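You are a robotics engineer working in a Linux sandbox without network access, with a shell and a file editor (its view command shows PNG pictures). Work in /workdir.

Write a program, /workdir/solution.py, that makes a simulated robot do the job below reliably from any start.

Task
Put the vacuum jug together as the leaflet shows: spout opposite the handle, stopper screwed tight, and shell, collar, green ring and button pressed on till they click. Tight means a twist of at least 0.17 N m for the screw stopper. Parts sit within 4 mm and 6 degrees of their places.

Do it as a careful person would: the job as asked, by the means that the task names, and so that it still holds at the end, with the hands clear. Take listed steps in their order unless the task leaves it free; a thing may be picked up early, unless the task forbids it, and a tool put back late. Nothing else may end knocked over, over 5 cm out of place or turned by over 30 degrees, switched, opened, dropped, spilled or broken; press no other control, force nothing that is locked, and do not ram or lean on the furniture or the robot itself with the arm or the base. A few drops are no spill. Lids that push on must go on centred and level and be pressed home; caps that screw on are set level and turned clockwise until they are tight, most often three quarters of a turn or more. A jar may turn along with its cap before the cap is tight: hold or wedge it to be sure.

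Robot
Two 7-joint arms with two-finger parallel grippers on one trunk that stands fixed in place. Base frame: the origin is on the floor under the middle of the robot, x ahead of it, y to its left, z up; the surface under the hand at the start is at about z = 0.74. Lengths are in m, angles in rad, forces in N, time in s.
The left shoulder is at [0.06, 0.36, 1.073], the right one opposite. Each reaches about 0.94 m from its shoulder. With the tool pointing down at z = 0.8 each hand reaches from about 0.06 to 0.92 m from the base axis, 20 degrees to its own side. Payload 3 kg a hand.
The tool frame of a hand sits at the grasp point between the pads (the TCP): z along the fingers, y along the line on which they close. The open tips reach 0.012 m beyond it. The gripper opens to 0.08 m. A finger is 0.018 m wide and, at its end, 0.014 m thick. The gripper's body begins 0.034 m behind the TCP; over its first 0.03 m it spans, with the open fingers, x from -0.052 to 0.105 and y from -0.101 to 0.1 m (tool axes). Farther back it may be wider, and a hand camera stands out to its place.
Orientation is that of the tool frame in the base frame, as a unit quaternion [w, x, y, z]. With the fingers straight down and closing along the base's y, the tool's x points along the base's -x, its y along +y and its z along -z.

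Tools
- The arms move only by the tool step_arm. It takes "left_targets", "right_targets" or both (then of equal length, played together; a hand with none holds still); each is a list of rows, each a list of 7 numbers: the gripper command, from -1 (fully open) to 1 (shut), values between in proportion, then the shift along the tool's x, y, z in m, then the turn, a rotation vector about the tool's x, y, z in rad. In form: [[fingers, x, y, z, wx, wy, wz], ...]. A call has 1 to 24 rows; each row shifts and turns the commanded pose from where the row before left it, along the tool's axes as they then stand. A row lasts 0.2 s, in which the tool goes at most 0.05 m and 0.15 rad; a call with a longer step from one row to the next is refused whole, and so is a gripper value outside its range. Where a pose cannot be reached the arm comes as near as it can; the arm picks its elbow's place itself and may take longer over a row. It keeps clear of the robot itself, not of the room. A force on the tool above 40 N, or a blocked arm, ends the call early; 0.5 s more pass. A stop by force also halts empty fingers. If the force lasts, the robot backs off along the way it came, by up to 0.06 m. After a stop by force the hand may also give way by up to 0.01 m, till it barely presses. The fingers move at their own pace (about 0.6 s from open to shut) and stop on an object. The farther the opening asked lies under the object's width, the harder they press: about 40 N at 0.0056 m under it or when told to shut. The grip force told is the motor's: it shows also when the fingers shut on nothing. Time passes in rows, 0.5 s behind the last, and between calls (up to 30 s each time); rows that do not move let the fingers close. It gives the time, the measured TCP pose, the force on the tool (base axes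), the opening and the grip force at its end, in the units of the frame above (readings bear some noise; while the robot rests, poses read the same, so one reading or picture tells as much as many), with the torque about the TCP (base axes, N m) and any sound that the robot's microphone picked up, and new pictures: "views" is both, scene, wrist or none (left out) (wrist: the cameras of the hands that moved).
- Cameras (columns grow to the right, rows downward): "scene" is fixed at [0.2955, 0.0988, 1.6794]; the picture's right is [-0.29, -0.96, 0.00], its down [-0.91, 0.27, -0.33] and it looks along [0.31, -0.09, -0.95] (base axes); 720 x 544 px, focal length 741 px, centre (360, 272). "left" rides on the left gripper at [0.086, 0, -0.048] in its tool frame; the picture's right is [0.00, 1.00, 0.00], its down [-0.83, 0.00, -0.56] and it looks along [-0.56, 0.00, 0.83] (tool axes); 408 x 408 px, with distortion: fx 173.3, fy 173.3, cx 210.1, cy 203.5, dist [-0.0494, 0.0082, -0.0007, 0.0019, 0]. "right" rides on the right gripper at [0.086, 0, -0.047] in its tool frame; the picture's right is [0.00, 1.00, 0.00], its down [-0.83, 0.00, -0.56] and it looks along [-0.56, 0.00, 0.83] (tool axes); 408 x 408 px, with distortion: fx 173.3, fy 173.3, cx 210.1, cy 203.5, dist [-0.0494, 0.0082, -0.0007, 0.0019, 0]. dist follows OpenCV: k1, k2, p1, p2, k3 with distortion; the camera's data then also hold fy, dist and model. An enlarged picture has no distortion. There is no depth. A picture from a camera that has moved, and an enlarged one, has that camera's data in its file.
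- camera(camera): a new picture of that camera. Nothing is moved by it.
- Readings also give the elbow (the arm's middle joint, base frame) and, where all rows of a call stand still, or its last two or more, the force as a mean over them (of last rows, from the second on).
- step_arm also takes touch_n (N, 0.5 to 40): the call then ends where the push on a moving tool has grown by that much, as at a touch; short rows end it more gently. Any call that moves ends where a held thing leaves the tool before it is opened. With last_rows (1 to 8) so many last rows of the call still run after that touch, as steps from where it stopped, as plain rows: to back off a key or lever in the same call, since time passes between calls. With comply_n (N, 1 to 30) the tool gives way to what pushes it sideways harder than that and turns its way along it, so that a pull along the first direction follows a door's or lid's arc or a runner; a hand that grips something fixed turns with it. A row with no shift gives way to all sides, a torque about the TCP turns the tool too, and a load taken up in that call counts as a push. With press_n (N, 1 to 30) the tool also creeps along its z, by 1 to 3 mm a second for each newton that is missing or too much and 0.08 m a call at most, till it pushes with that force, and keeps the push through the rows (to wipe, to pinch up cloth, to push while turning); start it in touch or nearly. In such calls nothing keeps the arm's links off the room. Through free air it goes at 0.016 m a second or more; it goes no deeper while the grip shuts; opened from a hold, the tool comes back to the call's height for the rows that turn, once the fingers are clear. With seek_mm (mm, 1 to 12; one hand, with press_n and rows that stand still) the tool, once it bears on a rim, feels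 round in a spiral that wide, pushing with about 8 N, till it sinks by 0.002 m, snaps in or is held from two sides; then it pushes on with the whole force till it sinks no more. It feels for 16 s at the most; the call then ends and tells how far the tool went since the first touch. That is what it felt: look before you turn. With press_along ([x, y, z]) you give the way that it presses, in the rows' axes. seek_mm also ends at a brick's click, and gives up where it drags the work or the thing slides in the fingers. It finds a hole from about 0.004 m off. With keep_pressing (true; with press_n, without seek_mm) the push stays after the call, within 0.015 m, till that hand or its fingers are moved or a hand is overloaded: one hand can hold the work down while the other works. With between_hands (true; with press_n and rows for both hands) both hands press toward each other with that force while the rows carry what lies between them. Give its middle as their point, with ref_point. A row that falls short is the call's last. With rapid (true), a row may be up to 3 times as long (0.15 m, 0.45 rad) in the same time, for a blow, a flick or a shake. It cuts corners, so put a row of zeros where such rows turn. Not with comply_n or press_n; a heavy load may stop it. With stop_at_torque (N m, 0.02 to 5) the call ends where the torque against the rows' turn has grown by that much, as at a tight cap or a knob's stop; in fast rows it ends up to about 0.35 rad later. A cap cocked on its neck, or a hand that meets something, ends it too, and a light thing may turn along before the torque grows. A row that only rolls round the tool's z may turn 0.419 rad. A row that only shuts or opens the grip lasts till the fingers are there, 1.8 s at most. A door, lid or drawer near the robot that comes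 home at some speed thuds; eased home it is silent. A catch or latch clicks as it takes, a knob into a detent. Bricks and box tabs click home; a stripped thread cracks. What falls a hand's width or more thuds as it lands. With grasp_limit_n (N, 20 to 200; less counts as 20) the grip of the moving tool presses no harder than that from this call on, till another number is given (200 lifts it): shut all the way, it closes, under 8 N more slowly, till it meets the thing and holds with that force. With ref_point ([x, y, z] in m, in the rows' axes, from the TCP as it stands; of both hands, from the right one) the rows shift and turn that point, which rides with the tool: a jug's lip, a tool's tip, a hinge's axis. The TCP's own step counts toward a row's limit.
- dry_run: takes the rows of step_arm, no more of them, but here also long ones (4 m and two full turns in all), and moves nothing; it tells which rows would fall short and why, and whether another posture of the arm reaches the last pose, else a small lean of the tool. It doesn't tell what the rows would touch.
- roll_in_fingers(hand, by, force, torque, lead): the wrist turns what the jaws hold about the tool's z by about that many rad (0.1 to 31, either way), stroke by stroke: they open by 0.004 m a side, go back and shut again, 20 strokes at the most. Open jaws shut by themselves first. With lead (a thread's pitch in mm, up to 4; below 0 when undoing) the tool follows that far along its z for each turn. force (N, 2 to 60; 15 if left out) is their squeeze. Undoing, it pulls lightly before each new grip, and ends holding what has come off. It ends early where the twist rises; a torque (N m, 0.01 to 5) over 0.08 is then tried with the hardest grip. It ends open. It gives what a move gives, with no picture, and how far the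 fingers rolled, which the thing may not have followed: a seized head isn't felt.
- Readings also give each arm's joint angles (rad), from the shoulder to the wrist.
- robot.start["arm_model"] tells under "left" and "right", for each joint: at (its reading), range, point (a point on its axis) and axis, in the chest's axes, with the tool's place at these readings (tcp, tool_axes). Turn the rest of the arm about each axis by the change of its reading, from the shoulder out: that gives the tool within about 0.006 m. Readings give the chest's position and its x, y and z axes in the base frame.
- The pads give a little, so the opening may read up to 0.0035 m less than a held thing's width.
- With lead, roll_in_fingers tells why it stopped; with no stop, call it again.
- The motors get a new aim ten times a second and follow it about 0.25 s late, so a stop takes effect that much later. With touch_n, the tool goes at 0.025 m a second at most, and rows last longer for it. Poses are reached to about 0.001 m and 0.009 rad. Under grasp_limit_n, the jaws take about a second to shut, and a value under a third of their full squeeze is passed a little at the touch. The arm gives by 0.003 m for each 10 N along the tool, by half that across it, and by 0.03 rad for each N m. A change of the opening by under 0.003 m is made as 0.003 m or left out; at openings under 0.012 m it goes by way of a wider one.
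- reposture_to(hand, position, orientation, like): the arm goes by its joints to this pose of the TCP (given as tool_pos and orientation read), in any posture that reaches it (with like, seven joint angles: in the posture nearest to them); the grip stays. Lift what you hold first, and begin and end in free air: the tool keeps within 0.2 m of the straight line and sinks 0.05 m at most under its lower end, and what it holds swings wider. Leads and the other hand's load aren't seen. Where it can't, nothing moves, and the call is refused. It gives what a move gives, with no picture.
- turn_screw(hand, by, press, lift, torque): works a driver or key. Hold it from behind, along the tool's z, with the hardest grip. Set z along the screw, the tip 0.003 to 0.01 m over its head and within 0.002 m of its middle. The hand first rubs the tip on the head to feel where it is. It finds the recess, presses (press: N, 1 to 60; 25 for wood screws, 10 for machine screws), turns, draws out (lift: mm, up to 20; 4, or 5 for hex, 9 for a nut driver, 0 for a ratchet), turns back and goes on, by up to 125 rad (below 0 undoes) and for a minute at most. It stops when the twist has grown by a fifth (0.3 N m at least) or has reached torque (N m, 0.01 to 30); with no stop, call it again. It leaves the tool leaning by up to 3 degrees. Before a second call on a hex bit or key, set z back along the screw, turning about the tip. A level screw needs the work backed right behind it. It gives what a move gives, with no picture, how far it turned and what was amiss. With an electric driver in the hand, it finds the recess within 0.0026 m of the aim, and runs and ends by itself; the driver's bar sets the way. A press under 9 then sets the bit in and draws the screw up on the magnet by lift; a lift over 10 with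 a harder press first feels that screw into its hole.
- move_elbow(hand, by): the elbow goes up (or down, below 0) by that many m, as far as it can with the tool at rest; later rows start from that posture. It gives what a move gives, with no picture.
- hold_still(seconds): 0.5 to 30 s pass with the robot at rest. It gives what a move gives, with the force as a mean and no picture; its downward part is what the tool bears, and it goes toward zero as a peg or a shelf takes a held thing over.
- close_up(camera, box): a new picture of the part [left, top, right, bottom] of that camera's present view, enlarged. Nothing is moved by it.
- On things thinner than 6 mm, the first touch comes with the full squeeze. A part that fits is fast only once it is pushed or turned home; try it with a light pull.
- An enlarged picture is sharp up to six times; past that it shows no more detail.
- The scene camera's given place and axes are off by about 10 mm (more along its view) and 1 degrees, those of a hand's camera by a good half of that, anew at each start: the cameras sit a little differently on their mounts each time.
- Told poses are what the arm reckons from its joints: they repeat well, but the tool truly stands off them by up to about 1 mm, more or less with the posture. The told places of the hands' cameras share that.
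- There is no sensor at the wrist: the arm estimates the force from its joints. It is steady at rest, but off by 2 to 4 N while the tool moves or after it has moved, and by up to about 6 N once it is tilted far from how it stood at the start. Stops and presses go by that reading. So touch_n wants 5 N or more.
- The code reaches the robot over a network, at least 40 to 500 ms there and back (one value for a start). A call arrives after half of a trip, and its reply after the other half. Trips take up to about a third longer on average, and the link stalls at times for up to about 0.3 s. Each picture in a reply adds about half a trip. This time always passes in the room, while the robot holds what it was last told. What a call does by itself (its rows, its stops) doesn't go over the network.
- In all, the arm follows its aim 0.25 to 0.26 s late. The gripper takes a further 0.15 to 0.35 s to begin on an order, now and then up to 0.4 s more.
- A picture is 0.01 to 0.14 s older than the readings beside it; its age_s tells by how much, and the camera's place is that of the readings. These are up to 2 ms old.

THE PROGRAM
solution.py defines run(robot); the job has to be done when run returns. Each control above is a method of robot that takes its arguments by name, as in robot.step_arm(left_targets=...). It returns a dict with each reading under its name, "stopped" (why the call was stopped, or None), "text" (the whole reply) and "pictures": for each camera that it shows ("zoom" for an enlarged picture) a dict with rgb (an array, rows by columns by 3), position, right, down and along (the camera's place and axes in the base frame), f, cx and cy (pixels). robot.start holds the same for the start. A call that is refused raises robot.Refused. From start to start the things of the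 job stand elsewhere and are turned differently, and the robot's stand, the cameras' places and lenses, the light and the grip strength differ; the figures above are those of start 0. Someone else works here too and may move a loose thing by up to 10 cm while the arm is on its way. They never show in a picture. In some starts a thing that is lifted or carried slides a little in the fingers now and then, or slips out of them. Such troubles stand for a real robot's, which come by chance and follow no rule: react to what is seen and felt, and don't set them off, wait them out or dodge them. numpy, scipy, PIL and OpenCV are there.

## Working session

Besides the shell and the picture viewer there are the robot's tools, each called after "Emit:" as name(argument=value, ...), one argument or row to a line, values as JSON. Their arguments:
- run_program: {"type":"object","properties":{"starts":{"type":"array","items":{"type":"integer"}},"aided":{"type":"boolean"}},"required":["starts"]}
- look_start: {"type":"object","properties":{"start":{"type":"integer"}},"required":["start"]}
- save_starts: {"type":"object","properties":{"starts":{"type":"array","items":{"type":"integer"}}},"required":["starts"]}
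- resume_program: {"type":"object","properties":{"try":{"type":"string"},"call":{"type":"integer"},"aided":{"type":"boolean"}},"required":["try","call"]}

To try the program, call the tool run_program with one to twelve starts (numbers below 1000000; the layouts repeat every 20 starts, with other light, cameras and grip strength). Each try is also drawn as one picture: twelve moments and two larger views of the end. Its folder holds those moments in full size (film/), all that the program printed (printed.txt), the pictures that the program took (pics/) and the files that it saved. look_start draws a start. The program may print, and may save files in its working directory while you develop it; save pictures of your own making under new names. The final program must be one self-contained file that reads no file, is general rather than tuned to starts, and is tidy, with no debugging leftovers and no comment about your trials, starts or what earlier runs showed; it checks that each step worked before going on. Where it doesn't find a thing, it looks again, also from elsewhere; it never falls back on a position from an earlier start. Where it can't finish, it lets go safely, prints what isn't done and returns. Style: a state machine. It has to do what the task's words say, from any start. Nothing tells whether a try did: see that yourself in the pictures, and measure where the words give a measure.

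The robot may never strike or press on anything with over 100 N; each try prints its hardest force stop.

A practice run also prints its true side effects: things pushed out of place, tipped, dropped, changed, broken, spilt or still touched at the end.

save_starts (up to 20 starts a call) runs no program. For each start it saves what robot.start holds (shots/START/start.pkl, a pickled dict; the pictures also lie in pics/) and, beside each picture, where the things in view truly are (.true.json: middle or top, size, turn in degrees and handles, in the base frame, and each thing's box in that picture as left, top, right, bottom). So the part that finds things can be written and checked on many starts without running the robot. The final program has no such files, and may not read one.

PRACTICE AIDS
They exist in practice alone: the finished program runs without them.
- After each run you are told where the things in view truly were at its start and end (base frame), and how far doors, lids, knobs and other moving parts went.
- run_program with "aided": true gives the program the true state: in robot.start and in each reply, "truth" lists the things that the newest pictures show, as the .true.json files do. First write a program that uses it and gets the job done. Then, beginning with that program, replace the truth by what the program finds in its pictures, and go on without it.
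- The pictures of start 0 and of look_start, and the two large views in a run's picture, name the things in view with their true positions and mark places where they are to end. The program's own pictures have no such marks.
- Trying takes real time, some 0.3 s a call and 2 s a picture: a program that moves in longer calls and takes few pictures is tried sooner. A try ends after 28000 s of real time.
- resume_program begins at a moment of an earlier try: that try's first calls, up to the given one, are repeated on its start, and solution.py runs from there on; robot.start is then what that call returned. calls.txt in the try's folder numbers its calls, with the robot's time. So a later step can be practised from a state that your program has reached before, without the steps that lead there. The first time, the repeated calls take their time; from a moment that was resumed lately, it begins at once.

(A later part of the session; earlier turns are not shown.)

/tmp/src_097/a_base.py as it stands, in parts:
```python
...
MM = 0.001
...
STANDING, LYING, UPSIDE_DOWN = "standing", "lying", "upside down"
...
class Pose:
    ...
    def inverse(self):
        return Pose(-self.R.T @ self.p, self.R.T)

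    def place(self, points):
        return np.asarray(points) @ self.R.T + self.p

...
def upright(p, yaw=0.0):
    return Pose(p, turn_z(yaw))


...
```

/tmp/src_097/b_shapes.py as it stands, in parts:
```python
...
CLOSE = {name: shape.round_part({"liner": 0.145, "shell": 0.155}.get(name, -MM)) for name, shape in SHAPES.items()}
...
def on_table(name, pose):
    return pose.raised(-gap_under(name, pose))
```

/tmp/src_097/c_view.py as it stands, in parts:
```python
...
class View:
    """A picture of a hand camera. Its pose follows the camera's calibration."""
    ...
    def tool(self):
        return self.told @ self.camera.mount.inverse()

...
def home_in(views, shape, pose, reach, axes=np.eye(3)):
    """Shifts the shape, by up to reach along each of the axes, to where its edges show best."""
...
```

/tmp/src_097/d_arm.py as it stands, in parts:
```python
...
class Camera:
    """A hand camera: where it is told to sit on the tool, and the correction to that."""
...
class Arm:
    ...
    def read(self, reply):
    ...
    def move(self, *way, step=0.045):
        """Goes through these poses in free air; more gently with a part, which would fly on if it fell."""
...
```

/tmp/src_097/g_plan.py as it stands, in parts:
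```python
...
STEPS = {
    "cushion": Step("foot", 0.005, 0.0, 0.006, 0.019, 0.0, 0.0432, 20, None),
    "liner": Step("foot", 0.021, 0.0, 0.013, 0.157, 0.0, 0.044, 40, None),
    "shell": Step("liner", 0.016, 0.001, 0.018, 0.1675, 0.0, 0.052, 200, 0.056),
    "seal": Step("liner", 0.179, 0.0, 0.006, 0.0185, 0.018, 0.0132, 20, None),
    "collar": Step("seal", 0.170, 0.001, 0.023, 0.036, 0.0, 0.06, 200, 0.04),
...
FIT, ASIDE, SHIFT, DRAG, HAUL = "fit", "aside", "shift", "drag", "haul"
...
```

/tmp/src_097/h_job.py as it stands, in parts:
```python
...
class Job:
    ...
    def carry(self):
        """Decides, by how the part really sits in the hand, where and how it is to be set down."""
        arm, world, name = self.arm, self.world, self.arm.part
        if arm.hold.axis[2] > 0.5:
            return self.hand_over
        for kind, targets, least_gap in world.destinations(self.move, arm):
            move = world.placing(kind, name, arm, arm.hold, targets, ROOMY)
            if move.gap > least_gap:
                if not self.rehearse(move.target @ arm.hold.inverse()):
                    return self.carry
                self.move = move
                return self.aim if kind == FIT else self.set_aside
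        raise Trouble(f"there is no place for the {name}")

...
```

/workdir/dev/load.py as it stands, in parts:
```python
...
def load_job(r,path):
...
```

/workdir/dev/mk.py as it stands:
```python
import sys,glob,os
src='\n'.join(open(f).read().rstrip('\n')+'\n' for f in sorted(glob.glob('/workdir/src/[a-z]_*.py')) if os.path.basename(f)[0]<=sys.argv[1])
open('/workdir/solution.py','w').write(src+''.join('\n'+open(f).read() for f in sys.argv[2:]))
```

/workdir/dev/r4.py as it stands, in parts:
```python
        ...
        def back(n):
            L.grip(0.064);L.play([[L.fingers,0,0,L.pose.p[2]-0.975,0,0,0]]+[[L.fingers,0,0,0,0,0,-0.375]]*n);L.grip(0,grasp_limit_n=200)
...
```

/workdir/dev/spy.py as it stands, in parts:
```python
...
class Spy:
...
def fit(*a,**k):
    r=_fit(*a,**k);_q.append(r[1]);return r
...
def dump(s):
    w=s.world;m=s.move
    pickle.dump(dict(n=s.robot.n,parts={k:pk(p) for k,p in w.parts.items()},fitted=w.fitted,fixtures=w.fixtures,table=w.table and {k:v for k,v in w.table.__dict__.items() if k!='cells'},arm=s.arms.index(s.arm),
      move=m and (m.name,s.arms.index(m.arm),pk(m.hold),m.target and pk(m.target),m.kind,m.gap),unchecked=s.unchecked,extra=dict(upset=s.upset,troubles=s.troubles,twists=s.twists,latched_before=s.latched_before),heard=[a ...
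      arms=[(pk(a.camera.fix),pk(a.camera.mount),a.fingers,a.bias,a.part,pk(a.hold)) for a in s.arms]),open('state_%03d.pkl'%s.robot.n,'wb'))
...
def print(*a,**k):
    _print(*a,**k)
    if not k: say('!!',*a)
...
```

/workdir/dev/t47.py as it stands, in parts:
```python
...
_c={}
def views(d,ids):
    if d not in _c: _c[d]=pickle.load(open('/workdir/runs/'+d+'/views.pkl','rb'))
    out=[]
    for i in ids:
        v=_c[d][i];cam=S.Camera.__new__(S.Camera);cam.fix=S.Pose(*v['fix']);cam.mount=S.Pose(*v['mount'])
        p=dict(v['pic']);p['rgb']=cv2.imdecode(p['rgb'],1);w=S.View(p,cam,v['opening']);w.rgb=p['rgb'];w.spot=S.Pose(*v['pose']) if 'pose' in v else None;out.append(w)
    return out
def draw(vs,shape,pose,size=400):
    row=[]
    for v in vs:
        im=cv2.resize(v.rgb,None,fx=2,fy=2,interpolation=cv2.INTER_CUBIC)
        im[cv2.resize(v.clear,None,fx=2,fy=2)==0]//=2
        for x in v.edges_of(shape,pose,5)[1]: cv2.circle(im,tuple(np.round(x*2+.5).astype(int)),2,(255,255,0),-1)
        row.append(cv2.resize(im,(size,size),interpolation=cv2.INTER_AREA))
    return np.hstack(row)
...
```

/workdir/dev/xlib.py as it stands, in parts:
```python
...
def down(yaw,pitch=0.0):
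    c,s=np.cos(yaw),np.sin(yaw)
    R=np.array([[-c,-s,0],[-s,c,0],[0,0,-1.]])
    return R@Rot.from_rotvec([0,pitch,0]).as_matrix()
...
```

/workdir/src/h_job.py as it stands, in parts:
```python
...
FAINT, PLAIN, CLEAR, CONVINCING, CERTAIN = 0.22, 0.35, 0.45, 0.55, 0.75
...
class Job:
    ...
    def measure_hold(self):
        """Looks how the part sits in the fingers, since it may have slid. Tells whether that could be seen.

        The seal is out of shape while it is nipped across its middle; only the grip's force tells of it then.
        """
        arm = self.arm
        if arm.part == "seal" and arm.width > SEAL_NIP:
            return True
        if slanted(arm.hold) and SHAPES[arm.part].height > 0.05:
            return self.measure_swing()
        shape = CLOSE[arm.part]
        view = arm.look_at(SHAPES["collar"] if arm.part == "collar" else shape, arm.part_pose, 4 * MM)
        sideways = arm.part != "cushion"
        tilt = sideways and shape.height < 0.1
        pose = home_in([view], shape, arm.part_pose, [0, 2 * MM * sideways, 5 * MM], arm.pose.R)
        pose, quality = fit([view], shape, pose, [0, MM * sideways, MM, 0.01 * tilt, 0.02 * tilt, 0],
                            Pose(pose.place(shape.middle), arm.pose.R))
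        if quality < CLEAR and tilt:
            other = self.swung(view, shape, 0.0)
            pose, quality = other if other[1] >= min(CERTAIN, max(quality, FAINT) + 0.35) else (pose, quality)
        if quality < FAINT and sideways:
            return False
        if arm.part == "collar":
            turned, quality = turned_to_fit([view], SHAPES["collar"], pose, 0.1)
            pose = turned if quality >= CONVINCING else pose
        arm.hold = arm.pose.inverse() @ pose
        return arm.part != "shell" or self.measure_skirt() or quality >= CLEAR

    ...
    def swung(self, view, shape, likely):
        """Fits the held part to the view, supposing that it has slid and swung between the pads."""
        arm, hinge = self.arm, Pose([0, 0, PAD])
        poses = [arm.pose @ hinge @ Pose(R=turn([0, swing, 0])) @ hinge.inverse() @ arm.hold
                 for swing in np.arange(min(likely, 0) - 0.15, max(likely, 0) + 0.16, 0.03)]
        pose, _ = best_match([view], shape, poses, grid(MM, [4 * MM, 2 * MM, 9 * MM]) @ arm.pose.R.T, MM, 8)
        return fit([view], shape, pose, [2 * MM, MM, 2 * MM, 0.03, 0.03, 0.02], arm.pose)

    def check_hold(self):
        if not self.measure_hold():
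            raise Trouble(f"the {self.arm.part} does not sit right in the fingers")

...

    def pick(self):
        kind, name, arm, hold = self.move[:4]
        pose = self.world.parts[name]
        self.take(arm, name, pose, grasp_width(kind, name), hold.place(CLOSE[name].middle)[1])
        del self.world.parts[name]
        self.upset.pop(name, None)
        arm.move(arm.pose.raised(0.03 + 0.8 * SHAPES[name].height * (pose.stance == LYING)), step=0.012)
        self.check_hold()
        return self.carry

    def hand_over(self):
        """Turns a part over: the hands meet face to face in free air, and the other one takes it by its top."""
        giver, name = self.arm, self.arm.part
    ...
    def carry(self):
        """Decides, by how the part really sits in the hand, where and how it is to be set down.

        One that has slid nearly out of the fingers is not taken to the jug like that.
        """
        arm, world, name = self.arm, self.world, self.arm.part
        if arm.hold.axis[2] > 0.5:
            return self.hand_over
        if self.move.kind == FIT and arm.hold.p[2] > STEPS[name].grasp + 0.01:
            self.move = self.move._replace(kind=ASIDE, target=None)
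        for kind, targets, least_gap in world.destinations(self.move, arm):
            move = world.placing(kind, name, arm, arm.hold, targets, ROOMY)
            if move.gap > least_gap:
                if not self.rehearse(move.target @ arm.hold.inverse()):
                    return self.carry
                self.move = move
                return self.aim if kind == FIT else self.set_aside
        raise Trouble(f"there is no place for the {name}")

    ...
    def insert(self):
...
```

Emit:
run_program(
  starts=[416],
)

```text
start 416: the program ran to its end; ended at 965 s after 530 calls; force stops 0; side effects: none; picture: runs/102_start416/film.png
truly, at the start (base frame, m): jug foot middle [0.557, 0.07, 0.757], turned -167.0 degrees; liner cushion middle [0.33, 0.073, 0.748], turned -135.0 degrees; mirrored flask liner middle [0.607, 0.232, 0.822], turned 16.0 degrees; neck seal middle [0.434, 0.086, 0.747], turned 150.0 degrees; tea leaf basket middle [0.395, -0.234, 0.781], turned 26.0 degrees; steel jug shell middle [0.44, 0.312, 0.781], turned -83.0 degrees; spout collar middle [0.617, -0.23, 0.763], turned -152.0 degrees; screw stopper middle [0.596, -0.076, 0.762], turned 88.0 degrees; marker ring middle [0.484, -0.053, 0.745], turned 30.0 degrees; pouring button middle [0.469, -0.129, 0.751], turned 23.0 degrees; oval serving board middle [0.618, -0.46, 0.832], turned -90.0 degrees; oval serving board middle [0.676, -0.46, 0.832], turned -90.0 degrees; oval serving board middle [0.734, -0.46, 0.832], turned -90.0 degrees; board holder middle [0.704, -0.46, 0.777], turned -90.0 degrees; oval serving board middle [0.792, -0.46, 0.832], turned -90.0 degrees; jug leaflet middle [0.836, -0.021, 0.873], turned -102.0 degrees
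truly, at the end (base frame, m): jug foot middle [0.558, 0.068, 0.757], turned 150.0 degrees; liner cushion middle [0.559, 0.069, 0.753], turned -157.0 degrees; mirrored flask liner middle [0.558, 0.068, 0.843], turned -47.0 degrees; neck seal middle [0.558, 0.067, 0.926], turned 83.0 degrees; tea leaf basket middle [0.558, 0.067, 0.924], turned 4.0 degrees; steel jug shell middle [0.581, 0.077, 0.84], turned -158.0 degrees; spout collar middle [0.549, 0.064, 0.934], turned -158.0 degrees; screw stopper middle [0.558, 0.068, 0.96], turned 25.0 degrees; marker ring middle [0.558, 0.068, 0.98], turned 32.0 degrees; pouring button middle [0.558, 0.068, 0.984], turned 22.0 degrees; oval serving board middle [0.618, -0.46, 0.832], turned -90.0 degrees
The jug is put together.
calls 530 MB 309
```

```bash
cd /workdir && grep -n -A14 "approach.*collar" runs/102_start416/log.txt | cut -c1-150 | head -40; cat > dev/t52.py <<'E'
import sys;sys.path.insert(0,'dev')
import t47,json,pickle,numpy as np,cv2
from PIL import Image
S=t47.S;MM=1e-3
raw=pickle.load(open('runs/102_start416/views.pkl','rb'))
ref=[v for v in raw if v['held'] and v['held'][0]=='collar'][0]
print(ref['hand'],ref['held'][1],ref['opening'])
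def load(n,ref=ref):
    p=json.load(open(f'runs/100_start416/pics/{n}.json'));p['rgb']=np.array(Image.open(f'runs/100_start416/pics/{n}.png').convert('RGB'))
    cam=S.Camera.__new__(S.Camera);cam.fix=S.Pose(*ref['fix']);cam.mount=S.Pose(*ref['mount'])
    v=S.View(p,cam,ref['opening']);v.rgb=p['rgb'];return v
if __name__=='__main__':
    v=load('317_zoom');hold=S.Pose(*ref['held'][1:]);shape=S.CLOSE['collar'];tool=v.tool
    ims=[]
    for by in (0,.008,.016,.024):
        st=tool@S.Pose([0,0,by])@hold
        p=S.home_in([v],shape,st,[0,2*MM,5*MM],tool.R)
        p,q=S.fit([v],shape,p,[0,MM,MM,.01,.02,0],S.Pose(p.place(shape.middle),tool.R))
        print(by,q,((tool.inverse()@p).p-hold.p)*1e3);ims.append(t47.draw([v],shape,p))
    cv2.imwrite('v/p.png',np.hstack(ims)[...,::-1])
E
python3 dev/t52.py
```

```text
8:approach c70 t131 collar right drag[ 0.63 -0.16] gap 7 lean 0.00
9-   measure collar [ 2.   1.1 -0.6] z-0.6 tilt 0.000 q 0.93 0.93 0.80 0.93 0.74 v27
10-   yaw collar -151.7 d-1.7 q 0.95 v28
11-   descend 34.4 short 0.8 F0.4
12-drag c81 t185
13-survey c83 t191
14-   UNWIND right [ 0.44 -0.6   1.23] [-0.53 -0.34 -0.01  2.03 -0.    1.46 -0.05]
15-locate c106 t232
16-    foot[556  69] seal[433  86] ring[484 -53] butt[ 469 -130] cush[329  72] shel[442 290]/ line[650 276] coll[ 623 -157] stop[595 -77] bask[ 395 -2
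17-choose c106 t232
18-approach c106 t232 cushion left fits gap 30 lean 0.00
19-   measure cushion [ 1.1 -0.  -0.3] z-0.3 tilt 0.000 q 0.93 0.93 0.72 0.93 0.81 v38
20-   descend 35.3 short -0.2 F2.1
21-   hold [-0.  -0.  -0.4] [-0.  0.  0.] w40.8 q 0.38 v39
22-carry c117 t275
--
115:approach c277 t536 collar right fits gap 14 lean 0.00
116-   measure collar [ 1.7  1.  -0.7] z-0.7 tilt 0.000 q 0.81 0.81 0.69 0.81 0.70 v94
117-   yaw collar -150.6 d-0.6 q 0.93 v95
118-   descend 34.6 short -0.1 F0.2
119-   hold [-0.   0.2 -0.2] [-7.  -0.7  7.2] w58.6 q 0.79 0.85 v96
120-carry c290 t560
121-aim c291 t560 collar right fits gap 30 lean 0.01
122-   measure seal [1.3 0.9 0.4] z179.4 tilt 0.000 q 0.93 0.92 0.87 0.92 0.89 v98
123-insert c298 t575
124-   hold [-0.  0.  0.] [ 2.4 -0.5  1.3] w58.6 q 0.75 0.90 v99
125-   lined [-0.3 -0.1 -0.1] [-0.3 -0.8]
126-      # 301 touch z207.5 F1.0 w58.6
127-   descend 27.9 short 2.6 F4.8
128-press c302 t585
129-      # 310 ['heard: snap'] z206.1 F21.1 w58.6
right [ 3.78273988e-04 -8.89158060e-05  3.72018461e-02] 0.0586
0 0.25601726101668526 [-0.13543992 -0.06814678 -4.93637827]
0.008 0.29352872183062045 [-0.24166815 -0.26339306 12.86259924]
0.016 0.8042068687416237 [-0.3683047  -0.1622917  20.74942417]
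0.024 0.8044413461352906 [-0.36935117 -0.16196951 20.74841918]
```

View /workdir/v/p.png

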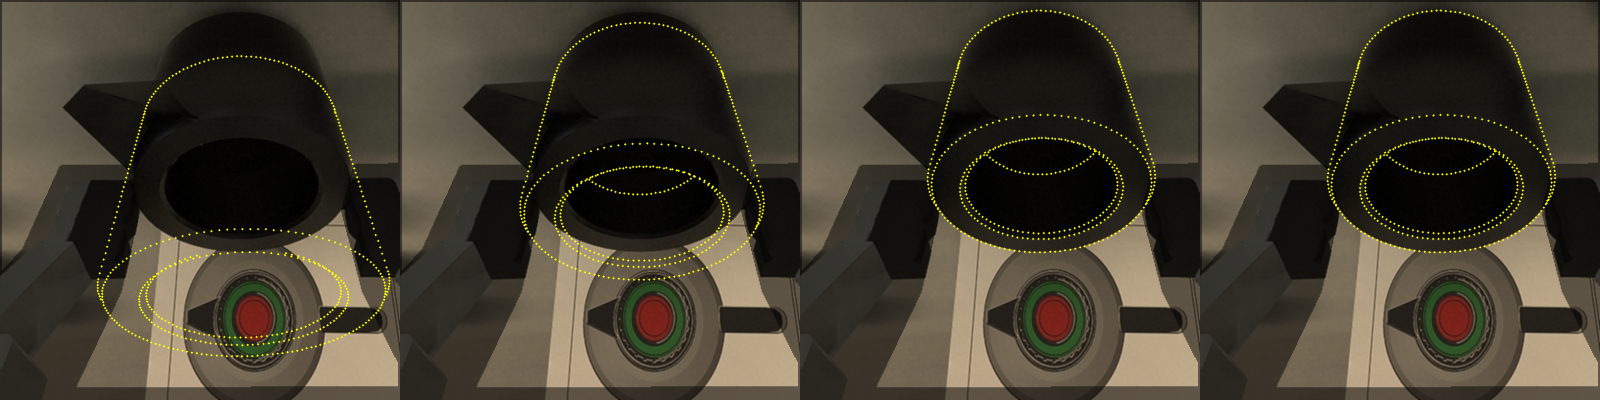

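```bash
cd /workdir && python3 - <<'E'
p='src/h_job.py';s=open(p).read()
def rep(a,b):
    global s
    assert s.count(a)==1,(s.count(a),a);s=s.replace(a,b)
rep('''        tilt = sideways and shape.height < 0.1
        pose = home_in([view], shape, arm.part_pose, [0, 2 * MM * sideways, 5 * MM], arm.pose.R)
        pose, quality = fit([view], shape, pose, [0, MM * sideways, MM, 0.01 * tilt, 0.02 * tilt, 0],
                            Pose(pose.place(shape.middle), arm.pose.R))
        if quality < CLEAR and tilt:
            other = self.swung(view, shape, 0.0)
            pose, quality = other if other[1] >= min(CERTAIN, max(quality, FAINT) + 0.35) else (pose, quality)
''','''        tilt = sideways and shape.height < 0.1

        def slid(by):
            start = arm.pose @ Pose([0, 0, by]) @ arm.hold
            start = home_in([view], shape, start, [0, 2 * MM * sideways, 5 * MM], arm.pose.R)
            return fit([view], shape, start, [0, MM * sideways, MM, 0.01 * tilt, 0.02 * tilt, 0],
                       Pose(start.place(shape.middle), arm.pose.R))

        pose, quality = slid(0.0)
        if quality < CLEAR and sideways:
            others = [slid(0.009), slid(0.018)] + ([self.swung(view, shape, 0.0)] if tilt else [])
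            other = max(others, key=lambda match: match[1])
            pose, quality = other if other[1] >= min(CERTAIN, max(quality, FAINT) + 0.3) else (pose, quality)
''')
open(p,'w').write(s)
E
grep -n "choose c2[67]" runs/102_start416/log.txt; ls runs/102_start416/state*; awk '$1>=262 && $1<=290' runs/100_start416/calls.txt | tr '\n' ';'; sed -n 100,116p runs/102_start416/log.txt | cut -c1-140
```

```text
114:choose c277 t536
runs/102_start416/state_070.pkl
runs/102_start416/state_106.pkl
runs/102_start416/state_118.pkl
runs/102_start416/state_135.pkl
runs/102_start416/state_146.pkl
runs/102_start416/state_161.pkl
runs/102_start416/state_187.pkl
runs/102_start416/state_200.pkl
runs/102_start416/state_243.pkl
runs/102_start416/state_254.pkl
runs/102_start416/state_277.pkl
runs/102_start416/state_291.pkl
runs/102_start416/state_319.pkl
runs/102_start416/state_331.pkl
runs/102_start416/state_349.pkl
runs/102_start416/state_362.pkl
runs/102_start416/state_452.pkl
runs/102_start416/state_464.pkl
runs/102_start416/state_494.pkl
runs/102_start416/state_506.pkl
runs/102_start416/state_528.pkl
262 513.0 s step_arm;263 513.5 s close_up;264 514.1 s close_up;265 519.0 s step_arm;266 519.4 s dry_run;267 523.9 s step_arm;268 525.1 s move_elbow;269 526.4 s step_arm;270 526.9 s close_up;271 529.7 s step_arm;272 530.1 s close_up;273 530.9 s close_up;274 532.4 s step_arm;275 534.7 s step_arm;276 536.8 s step_arm;277 539.0 s step_arm;278 539.5 s close_up;279 540.4 s dry_run;280 546.1 s step_arm;281 547.5 s move_elbow;282 547.9 s close_up;283 550.9 s step_arm;284 551.4 s close_up;285 553.2 s step_arm;286 555.5 s step_arm;287 557.3 s step_arm;288 560.0 s step_arm;289 560.4 s camera;290 562.3 s step_arm;   measure liner [-0.6 -1.   0.5] z21.5 tilt 0.000 q 0.93 0.93 0.85 0.93 0.83 v84
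insert c259 t512
   hold [-0.   0.1  1.5] [-5.9  3.8 -0. ] w11.5 q 0.77 v85
   hold [-0. -0.  0.] [ 0.5 -0.3 -0. ] w11.5 q 0.77 v86
   hold [-0.  0. -0.] [-0.3 -0.4 -0. ] w11.5 q 0.80 v87
   lined [ 0.1 -0.3 -0.2] [-0.4 -3.6]
      # 266 touch z198.3 F1.9 w11.5
      # 267 touch z198.3 F2.4 w11.5
   descend 11.6 short 2.9 F2.4
release c267 t524
   letgo calls 2 w20.4 of 13.2
inspect c269 t528
   measure seal [ 0.5 -0.6 -2.8] z179.2 tilt 0.002 q 0.88 0.88 0.66 0.87 0.85 v89
   yaw shell -114.8 d0.6 q 0.82 0.79 v92
choose c277 t536
approach c277 t536 collar right fits gap 14 lean 0.00
   measure collar [ 1.7  1.  -0.7] z-0.7 tilt 0.000 q 0.81 0.81 0.69 0.81 0.70 v94
```

```bash
cd /workdir && cat > dev/x50.py <<'E'

MOST_TIME=9000
def run(robot):
    r=Spy(robot);t=robot.start['t']
    j=load_job(r,'/workdir/runs/102_start416/state_291.pkl')
    for a in j.arms: a.bias=np.zeros(3);a.read(r.start)
    def first():
        del j.survey
        j.check_hold()
        return j.carry if t<545 else j.aim
    first.__name__='first';j.survey=first
    try: j.run()
    finally: pickle.dump(_joints,open('joints.pkl','wb'));pickle.dump(_views,open('views.pkl','wb'))
E
python3 dev/mk.py h dev/spy.py dev/load.py dev/x50.py
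```

```text
(no output)
```

Emit:
resume_program(
  try="100_start416",
  call=277,
)

```text
start 416: the program ran to its end; ended at 1147 s after 331 calls; force stops 0; side effects: none; picture: runs/103_start416/film.png
truly, at the start (base frame, m): jug foot middle [0.557, 0.07, 0.757], turned -167.0 degrees; liner cushion middle [0.33, 0.073, 0.748], turned -135.0 degrees; mirrored flask liner middle [0.607, 0.232, 0.822], turned 16.0 degrees; neck seal middle [0.434, 0.086, 0.747], turned 150.0 degrees; tea leaf basket middle [0.395, -0.234, 0.781], turned 26.0 degrees; steel jug shell middle [0.44, 0.312, 0.781], turned -83.0 degrees; spout collar middle [0.617, -0.23, 0.763], turned -152.0 degrees; screw stopper middle [0.596, -0.076, 0.762], turned 88.0 degrees; marker ring middle [0.484, -0.053, 0.745], turned 30.0 degrees; pouring button middle [0.469, -0.129, 0.751], turned 23.0 degrees; oval serving board middle [0.618, -0.46, 0.832], turned -90.0 degrees; oval serving board middle [0.676, -0.46, 0.832], turned -90.0 degrees; oval serving board middle [0.734, -0.46, 0.832], turned -90.0 degrees; board holder middle [0.704, -0.46, 0.777], turned -90.0 degrees; oval serving board middle [0.792, -0.46, 0.832], turned -90.0 degrees; jug leaflet middle [0.836, -0.021, 0.873], turned -102.0 degrees
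truly, at the end (base frame, m): jug foot middle [0.559, 0.069, 0.757], turned 170.0 degrees; steel jug shell middle [0.578, 0.085, 0.84], turned -138.0 degrees; spout collar middle [0.552, 0.062, 0.934], turned -137.0 degrees; screw stopper middle [0.559, 0.069, 0.96], turned 46.0 degrees; marker ring middle [0.559, 0.069, 0.98], turned 33.0 degrees; pouring button middle [0.559, 0.069, 0.984], turned 45.0 degrees; oval serving board middle [0.618, -0.46, 0.832], turned -90.0 degrees
set_aside: the collar has left the fingers
approach: the button is no longer where it was
The jug is put together.
```

Emit:
resume_program(
  try="100_start416",
  call=288,
)

```text
start 416: the program ran to its end; ended at 1411 s after 355 calls; force stops 0; side effects: vj seal is still touched; picture: runs/104_start416/film.png
truly, at the start (base frame, m): jug foot middle [0.557, 0.07, 0.757], turned -167.0 degrees; liner cushion middle [0.33, 0.073, 0.748], turned -135.0 degrees; mirrored flask liner middle [0.607, 0.232, 0.822], turned 16.0 degrees; neck seal middle [0.434, 0.086, 0.747], turned 150.0 degrees; tea leaf basket middle [0.395, -0.234, 0.781], turned 26.0 degrees; steel jug shell middle [0.44, 0.312, 0.781], turned -83.0 degrees; spout collar middle [0.617, -0.23, 0.763], turned -152.0 degrees; screw stopper middle [0.596, -0.076, 0.762], turned 88.0 degrees; marker ring middle [0.484, -0.053, 0.745], turned 30.0 degrees; pouring button middle [0.469, -0.129, 0.751], turned 23.0 degrees; oval serving board middle [0.618, -0.46, 0.832], turned -90.0 degrees; oval serving board middle [0.676, -0.46, 0.832], turned -90.0 degrees; oval serving board middle [0.734, -0.46, 0.832], turned -90.0 degrees; board holder middle [0.704, -0.46, 0.777], turned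 -90.0 degrees; oval serving board middle [0.792, -0.46, 0.832], turned -90.0 degrees; jug leaflet middle [0.836, -0.021, 0.873], turned -102.0 degrees
truly, at the end (base frame, m): jug foot middle [0.558, 0.068, 0.757], turned -168.0 degrees; mirrored flask liner middle [0.558, 0.068, 0.843], turned -5.0 degrees; neck seal middle [0.091, -0.081, 0.147], turned -64.0 degrees; tea leaf basket middle [0.395, -0.234, 0.781], turned 26.0 degrees; steel jug shell middle [0.569, 0.09, 0.84], turned -116.0 degrees; spout collar middle [0.367, 0.043, 0.763], turned -54.0 degrees; screw stopper middle [0.596, -0.076, 0.762], turned 88.0 degrees; marker ring middle [0.484, -0.053, 0.745], turned 30.0 degrees; pouring button middle [0.469, -0.129, 0.751], turned 23.0 degrees; oval serving board middle [0.618, -0.46, 0.832], turned -90.0 degrees
first: the collar does not sit right in the fingers
aim: the jug is no longer where it was
set_aside: something is in the way under the collar
examine: the seal is not where it was thought to be
locate: the seal is not to be seen
examine: the seal is not where it was thought to be
locate: the seal is not to be seen
examine: the seal is not where it was thought to be
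locate: the seal is not to be seen
examine: the seal is not where it was thought to be
locate: the seal is not to be seen
examine: the seal is not where it was thought to be
locate: the seal is not to be seen
examine: the seal is not where it was thought to be
locate: the seal is not to be seen
Not done: the seal is not fitted.
Not done: the collar is not fitted.
Not done: the basket is not fitted.
Not done: the stopper is not fitted.
Not done: the ring is not fitted.
Not done: the button is not fitted.
```

```bash
cd /workdir && head -40 runs/103_start416/log.txt | cut -c1-170; echo; head -36 runs/104_start416/log.txt | cut -c1-170
```

```text
   hold [-0.  -0.2 20.9] [ 11.5 -15.5  -0. ] w57.1 q 0.78 0.27 0.18 v0
carry c4 t542
set_aside c5 t542 collar right aside[0.36 0.11] gap 30 lean 0.01
      # 9 ['heard: thud', 'stopped in row 5 (right hand): the held thing left the tool'] z112.8 F-0.2 w47.0
!! set_aside: the collar has left the fingers
recover c9 t555
survey c12 t560
locate c33 t598
    foot[557  67] cush[557  67] line[557  67] shel[557  67] seal[557  67] ring[483 -54] butt[ 469 -130] coll[348 177] stop[595 -77] bask[ 396 -234]
choose c33 t598
examine c33 t598
   stance collar tilt 0.00 q 0.81 [349.1 178.4 763.5] yaw -0 v11
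choose c39 t627
approach c39 t627 collar left fits gap 30 lean 0.00
   UNWIND left [0.45 0.14 1.23] [ 0.97 -0.37 -0.37  2.02 -0.13  1.47 -3.36]
   measure collar [-1.  -0.5 -1.5] z-1.5 tilt 0.000 q 0.87 0.87 0.57 0.87 0.77 v13
   yaw collar -49.3 d-0.0 q 0.84 v14
   descend 34.5 short 0.7 F2.6
   hold [-0.   0.3 -0.3] [ 0.4  1.7 -2.1] w59.5 q 0.69 0.91 v15
carry c55 t659
aim c56 t659 collar left fits gap 30 lean 0.00
   measure seal [0.1 0.7 0.8] z179.8 tilt 0.000 q 0.50 0.50 0.57 0.49 0.81 v17
insert c63 t679
   hold [-0. -0. -0.] [ 0.3 -2.2 -0. ] w59.5 q 0.69 0.66 v18
   hold [-0. -0.  0.] [ 0.   0.1 -0.1] w59.5 q 0.69 0.72 v19
   hold [-0. -0. -0.] [-0.2 -0.2  0.4] w59.5 q 0.71 0.70 v20
   lined [-0.3  0.2  0.4] [-3.8 -5.8]
      # 70 touch z208.5 F0.4 w59.5
      # 71 touch z208.5 F0.7 w59.5
   descend 29.2 short 3.9 F0.7
press c71 t693
      # 79 ['heard: snap'] z207.0 F19.0 w59.5
   push 9 dz -1.5 1 F7.4
   letgo calls 2 w66.7 of 60.0
inspect c82 t707
   measure collar [-0.5 -0.  -3.4] z169.6 tilt 0.004 q 0.78 0.78 0.70 0.78 0.79 v22
   yaw shell -115.5 d-0.7 q 0.99 v23
   yaw collar -115.3 d-0.5 q 0.93 v24
choose c88 t712
approach c88 t712 basket right fits gap 30 lean 0.00

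   hold [0. 0. 0.] [0. 0. 0.] w57.1 q 0.28 0.27 0.29 v0
!! first: the collar does not sit right in the fingers
recover c4 t563
carry c5 t565
aim c6 t565 collar right fits gap 30 lean 0.01
   measure seal None q 0.83 0.52 0.83 0.03 0.04 v2
!! aim: the jug is no longer where it was
recover c11 t574
seek_jug c13 t579
carry c26 t603
set_aside c27 t603 collar right aside[0.4  0.19] gap 30 lean 0.01
   hold [0. 0. 0.] [0. 0. 0.] w57.1 q 0.19 0.26 0.20 v7
   hold [0. 0. 0.] [0. 0. 0.] w57.1 q 0.22 0.28 0.24 v8
   hold [0.  0.6 2.8] [-2.6  2.1  0. ] w57.1 q 0.28 0.26 0.05 v9
      # 36 touch z54.8 F1.5 w57.1
      # 37 touch z54.8 F1.1 w57.1
   descend 27.2 short 22.9 F1.1
!! set_aside: something is in the way under the collar
recover c37 t622
carry c39 t626
set_aside c40 t626 collar right aside[0.36 0.05] gap 30 lean 0.01
   hold [ 0.  -0.2 16.6] [-2.1  3.3 -0. ] w57.1 q 0.74 0.29 0.15 v10
      # 45 touch z54.9 F0.8 w57.1
      # 46 touch z54.8 F1.1 w57.1
   descend 19.8 short 6.6 F1.1
   letgo calls 2 w67.0 of 60.0
   measure collar [-0.6 -2.3 -0. ] z-0.0 tilt 0.000 q 0.47 0.71 v11
choose c50 t642
examine c50 t642
   perch seal tilt 0.07 q 0.00 [ -1.4   0.5 -24.1] n3 v14 9s
!! examine: the seal is not where it was thought to be
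recover c57 t660
survey c59 t672
locate c80 t710
!! locate: the seal is not to be seen
recover c80 t710
```

```bash
cd /workdir && cat > dev/t53.py <<'E'
import sys;sys.path.insert(0,'dev')
import t47,json,pickle,numpy as np,cv2
S=t47.S;MM=1e-3
d='104_start416';ims=[]
for i in (0,7,9,10):
    v=t47.views(d,[i])[0];h=t47._c[d][i]['held'];hold=S.Pose(h[1],h[2]);shape=S.CLOSE['collar'];tool=v.tool
    best=(0,)
    for by in np.arange(0,.028,.003):
        st=tool@S.Pose([0,0,by])@hold
        p=S.home_in([v],shape,st,[0,2*MM,5*MM],tool.R)
        p,q=S.fit([v],shape,p,[0,MM,MM,.01,.02,0],S.Pose(p.place(shape.middle),tool.R))
        print(i,round(by,3),round(q,2),(((tool.inverse()@p).p-hold.p)*1e3).round(1),end=' | ')
        if q>best[0]: best=q,p
    print();ims.append(t47.draw([v],shape,best[1]))
cv2.imwrite('v/p.png',np.hstack(ims)[...,::-1])
E
python3 dev/t53.py
```

```text
0 0.0 0.2 [0.  0.5 1.2] | 0 0.003 0.21 [0.2 0.5 1.1] | 0 0.006 0.31 [0.1 2.1 9.8] | 0 0.009 0.29 [ 0.   2.3 14. ] | 0 0.012 0.27 [ 0.3  0.8 16.2] | 0 0.015 0.28 [ 0.2  1.2 16. ] | 0 0.018 0.27 [ 0.4  1.1 21.8] | 0 0.021 0.27 [ 0.4  1.1 21.6] | 0 0.024 0.26 [ 0.2  1.  22. ] | 0 0.027 0.26 [ 0.4  1.1 21.7] | 
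7 0.0 0.18 [0.  0.8 1.9] | 7 0.003 0.22 [-0.1  0.1  3.1] | 7 0.006 0.18 [-0.1  0.7  1.6] | 7 0.009 0.19 [-0.   0.3  4. ] | 7 0.012 0.22 [ 0.   0.7 16.2] | 7 0.015 0.22 [ 0.   0.8 16.1] | 7 0.018 0.27 [ 0.2  0.6 21.7] | 7 0.021 0.29 [ 0.1  0.4 23.8] | 7 0.024 0.28 [-0.2  0.6 21.9] | 7 0.027 0.27 [ 0.2  0.6 21.7] | 
9 0.0 0.21 [0.1 0.4 2.7] | 9 0.003 0.21 [-0.1  0.6  2.8] | 9 0.006 0.21 [-0.   0.6  2.8] | 9 0.009 0.2 [0.  1.5 4.1] | 9 0.012 0.23 [ 0.2  1.3 16.4] | 9 0.015 0.24 [ 0.1  1.1 16.2] | 9 0.018 0.29 [ 0.2  0.6 21.7] | 9 0.021 0.29 [ 0.2  0.6 21.7] | 9 0.024 0.27 [-0.2  0.6 21.9] | 9 0.027 0.28 [ 0.2  0.6 21.7] | 
10 0.0 0.21 [ 0.  -0.1 -4.7] | 10 0.003 0.25 [ 0.2 -0.1  8.3] | 10 0.006 0.33 [ 0.4 -0.3 11.2] | 10 0.009 0.32 [ 0.4 -0.1 14.7] | 10 0.012 0.75 [ 0.1 -0.2 16.7] | 10 0.015 0.75 [ 0.1 -0.2 16.7] | 10 0.018 0.75 [ 0.1 -0.2 16.7] | 10 0.021 0.75 [ 0.1 -0.2 16.7] | 10 0.024 0.41 [-0.1 -0.1 18.1] | 10 0.027 0.35 [ 0.1  0.1 23.8] | 
```

View /workdir/v/p.png

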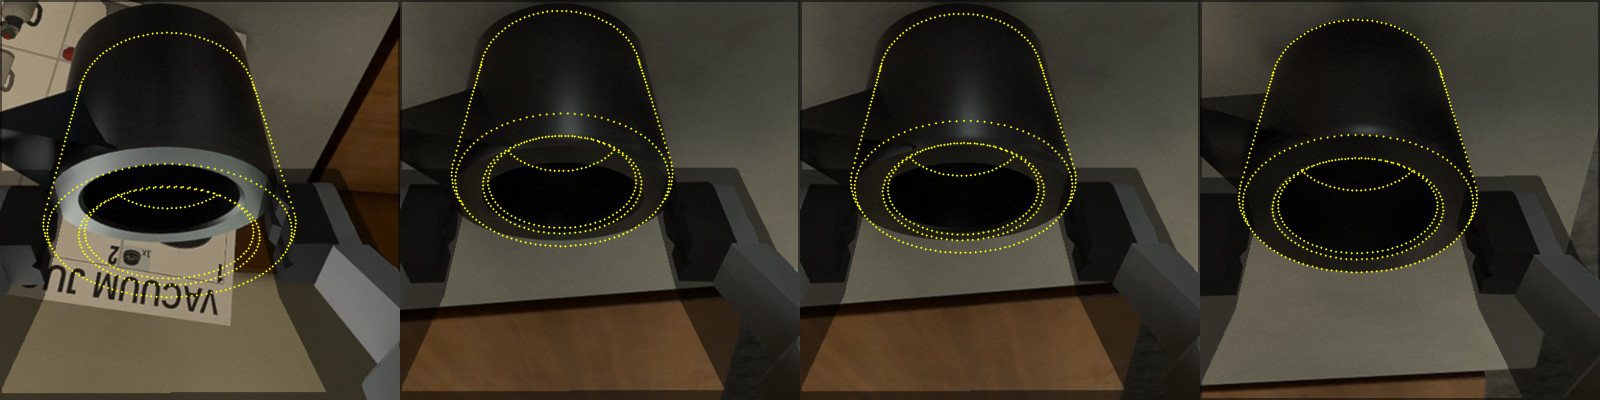

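```bash
cd /workdir && python3 - <<'E'
p='src/h_job.py';s=open(p).read()
def rep(a,b):
    global s
    assert s.count(a)==1,(s.count(a),a);s=s.replace(a,b)
rep('''        """Decides, by how the part really sits in the hand, where and how it is to be set down.

        One that has slid nearly out of the fingers is not taken to the jug like that.
        """
''','''        """Decides, by how the part really sits in the hand, where and how it is to be set down."""
''')
rep('''        if self.move.kind == FIT and arm.hold.p[2] > STEPS[name].grasp + 0.01:
            self.move = self.move._replace(kind=ASIDE, target=None)
''','')
rep('''    def pick(self):
''','''    def pick(self):
        """Grips the part and lifts it. If it has slid nearly out of the fingers then, it is put back."""
''')
rep('''step=0.012)
        self.check_hold()
        return self.carry
''','''step=0.012)
        self.check_hold()
        if pose.stance == STANDING and arm.hold.p[2] > hold.p[2] + 0.01:
            self.move = self.move._replace(kind=ASIDE, target=on_table(name, upright(pose.p, pose.yaw)))
        return self.carry
''')
open(p,'w').write(s)
p='dev/x50.py';s=open(p).read()
rep('''        j.check_hold()
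''','''        arm=j.arm;hold=j.move.hold;pose=on_table('collar',arm.part_pose);name='collar'
        j.check_hold()
        if pose.stance == STANDING and arm.hold.p[2] > hold.p[2] + 0.01:
            j.move = j.move._replace(kind=ASIDE, target=on_table(name, upright(pose.p, pose.yaw)))
''')
rep("    try: j.run()","    _aim=j.aim\n    def basket_stop():\n        return None if j.move.name=='basket' else _aim()\n    basket_stop.__name__='aim';j.aim=basket_stop\n    try: j.run()")
open(p,'w').write(s)
E
python3 dev/mk.py h dev/spy.py dev/load.py dev/x50.py; awk 'length>120' src/*.py
```

```text
(no output)
```

Emit:
resume_program(
  try="100_start416",
  call=277,
)

```text
start 416: the program ran to its end; ended at 651 s after 74 calls; force stops 0; side effects: vj strainer is still touched; picture: runs/105_start416/film.png
truly, at the start (base frame, m): jug foot middle [0.557, 0.07, 0.757], turned -167.0 degrees; liner cushion middle [0.33, 0.073, 0.748], turned -135.0 degrees; mirrored flask liner middle [0.607, 0.232, 0.822], turned 16.0 degrees; neck seal middle [0.434, 0.086, 0.747], turned 150.0 degrees; tea leaf basket middle [0.395, -0.234, 0.781], turned 26.0 degrees; steel jug shell middle [0.44, 0.312, 0.781], turned -83.0 degrees; spout collar middle [0.617, -0.23, 0.763], turned -152.0 degrees; screw stopper middle [0.596, -0.076, 0.762], turned 88.0 degrees; marker ring middle [0.484, -0.053, 0.745], turned 30.0 degrees; pouring button middle [0.469, -0.129, 0.751], turned 23.0 degrees; oval serving board middle [0.618, -0.46, 0.832], turned -90.0 degrees; oval serving board middle [0.676, -0.46, 0.832], turned -90.0 degrees; oval serving board middle [0.734, -0.46, 0.832], turned -90.0 degrees; board holder middle [0.704, -0.46, 0.777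], turned -90.0 degrees; oval serving board middle [0.792, -0.46, 0.832], turned -90.0 degrees; jug leaflet middle [0.836, -0.021, 0.873], turned -102.0 degrees
truly, at the end (base frame, m): jug foot middle [0.558, 0.07, 0.757], turned -167.0 degrees; tea leaf basket middle [0.394, -0.234, 0.812], turned 25.0 degrees; steel jug shell middle [0.569, 0.092, 0.84], turned -115.0 degrees; spout collar middle [0.554, 0.06, 0.934], turned -115.0 degrees; screw stopper middle [0.596, -0.076, 0.762], turned 88.0 degrees; marker ring middle [0.484, -0.053, 0.745], turned 30.0 degrees; pouring button middle [0.469, -0.129, 0.751], turned 23.0 degrees; oval serving board middle [0.618, -0.46, 0.832], turned -90.0 degrees; oval serving board middle [0.676, -0.46, 0.832], turned -90.0 degrees; board holder middle [0.704, -0.46, 0.777], turned -90.0 degrees; oval serving board middle [0.734, -0.46, 0.832], turned -90.0 degrees
Not done: the basket is not fitted.
Not done: the stopper is not fitted.
Not done: the ring is not fitted.
Not done: the button is not fitted.
```

```bash
cd /workdir && head -40 runs/105_start416/log.txt | cut -c1-170
```

```text
   hold [-0.  -0.2 21. ] [ 11.3 -14.6  -0. ] w57.1 q 0.80 0.27 0.14 v0
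carry c4 t542
set_aside c5 t542 collar right aside[ 0.63 -0.16] gap 13 lean 0.01
   hold [-0.  0. -0.] [-0.6 -1.1  0. ] w57.1 q 0.75 0.08 v1
      # 9 touch z57.1 F0.4 w57.1
      # 10 touch z57.1 F0.5 w57.1
   descend 19.5 short 7.1 F0.5
   letgo calls 2 w67.0 of 60.0
   measure collar [-0.9 -0.2 -0. ] z-0.0 tilt 0.000 q 0.50 0.74 v2
choose c14 t558
approach c14 t558 collar right fits gap 22 lean 0.00
   measure collar [-0.3  0.  -0.4] z-0.4 tilt 0.000 q 0.83 0.83 0.72 0.83 0.73 v4
   yaw collar -144.2 d85.9 q 0.98 0.95 v7
   descend 35.1 short 0.5 F0.9
   hold [-0.   0.2  0.4] [0.6 1.9 5.8] w58.6 q 0.74 0.60 v8
carry c32 t585
aim c33 t585 collar right fits gap 30 lean 0.01
   measure seal [2.1 2.1 0. ] z179.0 tilt 0.000 q 0.91 0.91 0.86 0.91 0.89 v10
insert c40 t600
   hold [-0. -0.  0.] [ 0.4  0.5 -2.7] w58.6 q 0.71 0.69 v11
   hold [-0.  0. -0.] [-0.1 -0.1  0. ] w58.6 q 0.71 0.68 v12
   lined [-0.2 -0.1  0.1] [ 0.4 -6. ]
      # 45 touch z207.8 F1.0 w58.6
   descend 28.2 short 2.8 F5.8
press c46 t612
      # 53 ['heard: snap'] z206.2 F19.9 w58.6
   push 8 dz -1.4 1 F12.3
   letgo calls 2 w66.7 of 60.0
inspect c56 t625
   measure collar [-0.2  0.6 -3.5] z169.5 tilt 0.003 q 0.72 0.72 0.66 0.72 0.63 v14
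   yaw shell -115.6 d-0.7 q 0.98 v15
   yaw collar -114.7 d0.1 q 0.94 v16
choose c62 t630
approach c62 t630 basket right fits gap 30 lean 0.00
   measure basket [0.5 0.3 0.5] z0.5 tilt 0.000 q 0.96 0.96 0.69 0.96 0.79 v18
   descend 34.7 short -0.2 F0.0
   hold [-0.  -0.2 -0.5] [ 9.9 -6.1  0. ] w7.2 q 0.87 v19
carry c73 t649
!! Not done: the basket is not fitted.
!! Not done: the stopper is not fitted.
```

```bash
cd /workdir && python3 dev/mk.py h && cp solution.py /tmp/final_106.py && md5sum solution.py && python3 -m pyflakes solution.py; awk 'length>120' solution.py; grep -n "open(\|pickle\|truth\|say(" solution.py; diff /tmp/final_097.py solution.py
```

```text
99765bdd40cdf1f85fb6e32a0f527664  solution.py
1573,1575c1573,1575
<     def measure(self, shape, guess, tools, reach, freedom):
<         """Looks at a shape from each of the tool poses. Gives its pose, or None if it is not there."""
<         self.views = []
---
>     def measure(self, name, shapes, guess, tools, reach, freedom):
>         """Looks at a part from each of the tool poses. Gives its pose, or None if shape or colour is not there."""
>         self.views, shape = [], shapes[name]
1585c1585
<         return pose
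---
>         return None if name in HUES and colour_share(self.views, name, pose) < 0.4 else pose
1591c1591
<         seen = self.measure(FITTED[name], pose, tools, [0.006, 0.006, 0.002], doubt(MM, MM))
---
>         seen = self.measure(name, FITTED, pose, tools, [0.006, 0.006, 0.002], doubt(MM, MM))
1632,1637c1632,1643
<         pose = home_in([view], shape, arm.part_pose, [0, 2 * MM * sideways, 5 * MM], arm.pose.R)
<         pose, quality = fit([view], shape, pose, [0, MM * sideways, MM, 0.01 * tilt, 0.02 * tilt, 0],
<                             Pose(pose.place(shape.middle), arm.pose.R))
<         if quality < CLEAR and tilt:
<             other = self.swung(view, shape, 0.0)
<             pose, quality = other if other[1] >= min(CERTAIN, max(quality, FAINT) + 0.35) else (pose, quality)
---
> 
>         def slid(by):
>             start = arm.pose @ Pose([0, 0, by]) @ arm.hold
>             start = home_in([view], shape, start, [0, 2 * MM * sideways, 5 * MM], arm.pose.R)
>             return fit([view], shape, start, [0, MM * sideways, MM, 0.01 * tilt, 0.02 * tilt, 0],
>                        Pose(start.place(shape.middle), arm.pose.R))
> 
>         pose, quality = slid(0.0)
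>         if quality < CLEAR and sideways:
>             others = [slid(0.009), slid(0.018)] + ([self.swung(view, shape, 0.0)] if tilt else [])
>             other = max(others, key=lambda match: match[1])
>             pose, quality = other if other[1] >= min(CERTAIN, max(quality, FAINT) + 0.3) else (pose, quality)
1858c1864
<         """With a part in the hand, looks from high up for where the jug has gone."""
---
>         """With a part in the hand, looks from high up for where the jug has gone, or the seal that lay loose on it."""
1871a1878,1880
>         if world.fitted[-1] == "seal" and colour_share(self.views, "seal", world.parts["seal"]) < 0.3:
>             self.upset[world.fitted.pop()] = []
>             self.move = self.move._replace(kind=ASIDE, target=None)
1901c1910
<             seen = self.measure(SHAPES[name], pose, [tool.raised(0.14), tool.raised(0.07)],
---
>             seen = self.measure(name, SHAPES, pose, [tool.raised(0.14), tool.raised(0.07)],
1904c1913
<             seen = self.measure(CLOSE[name], pose, [self.overhead(summit(name, pose), tool), tool.raised(0.045)],
---
>             seen = self.measure(name, CLOSE, pose, [self.overhead(summit(name, pose), tool), tool.raised(0.045)],
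1941a1951
>         """Grips the part and lifts it. If it has slid nearly out of the fingers then, it is put back."""
1948a1959,1960
>         if pose.stance == STANDING and arm.hold.p[2] > hold.p[2] + 0.01:
>             self.move = self.move._replace(kind=ASIDE, target=on_table(name, upright(pose.p, pose.yaw)))
2008c2020
<         if slanted(arm.hold) or not self.measure(CLOSE[name], pose, [arm.pose], [0.005, 0.005, 0], doubt(MM, 0)):
---
>         if slanted(arm.hold) or not self.measure(name, CLOSE, pose, [arm.pose], [0.005, 0.005, 0], doubt(MM, 0)):
2140c2152
<         seen = self.measure(FITTED[name], seat.raised(3 * MM), tools, [0.004, 0.004, 0.007], doubt(MM, MM, 0.03))
---
>         seen = self.measure(name, FITTED, seat.raised(3 * MM), tools, [0.004, 0.004, 0.007], doubt(MM, MM, 0.03))
2146c2158
<         home = seen.p[2] - seat.p[2] < 2.5 * MM and seen.tilt < 0.07 and not unpressed
---
>         home = abs(seen.p[2] - seat.p[2]) < 2.5 * MM and seen.tilt < 0.07 and not unpressed
python3.13: No module named pyflakes
```

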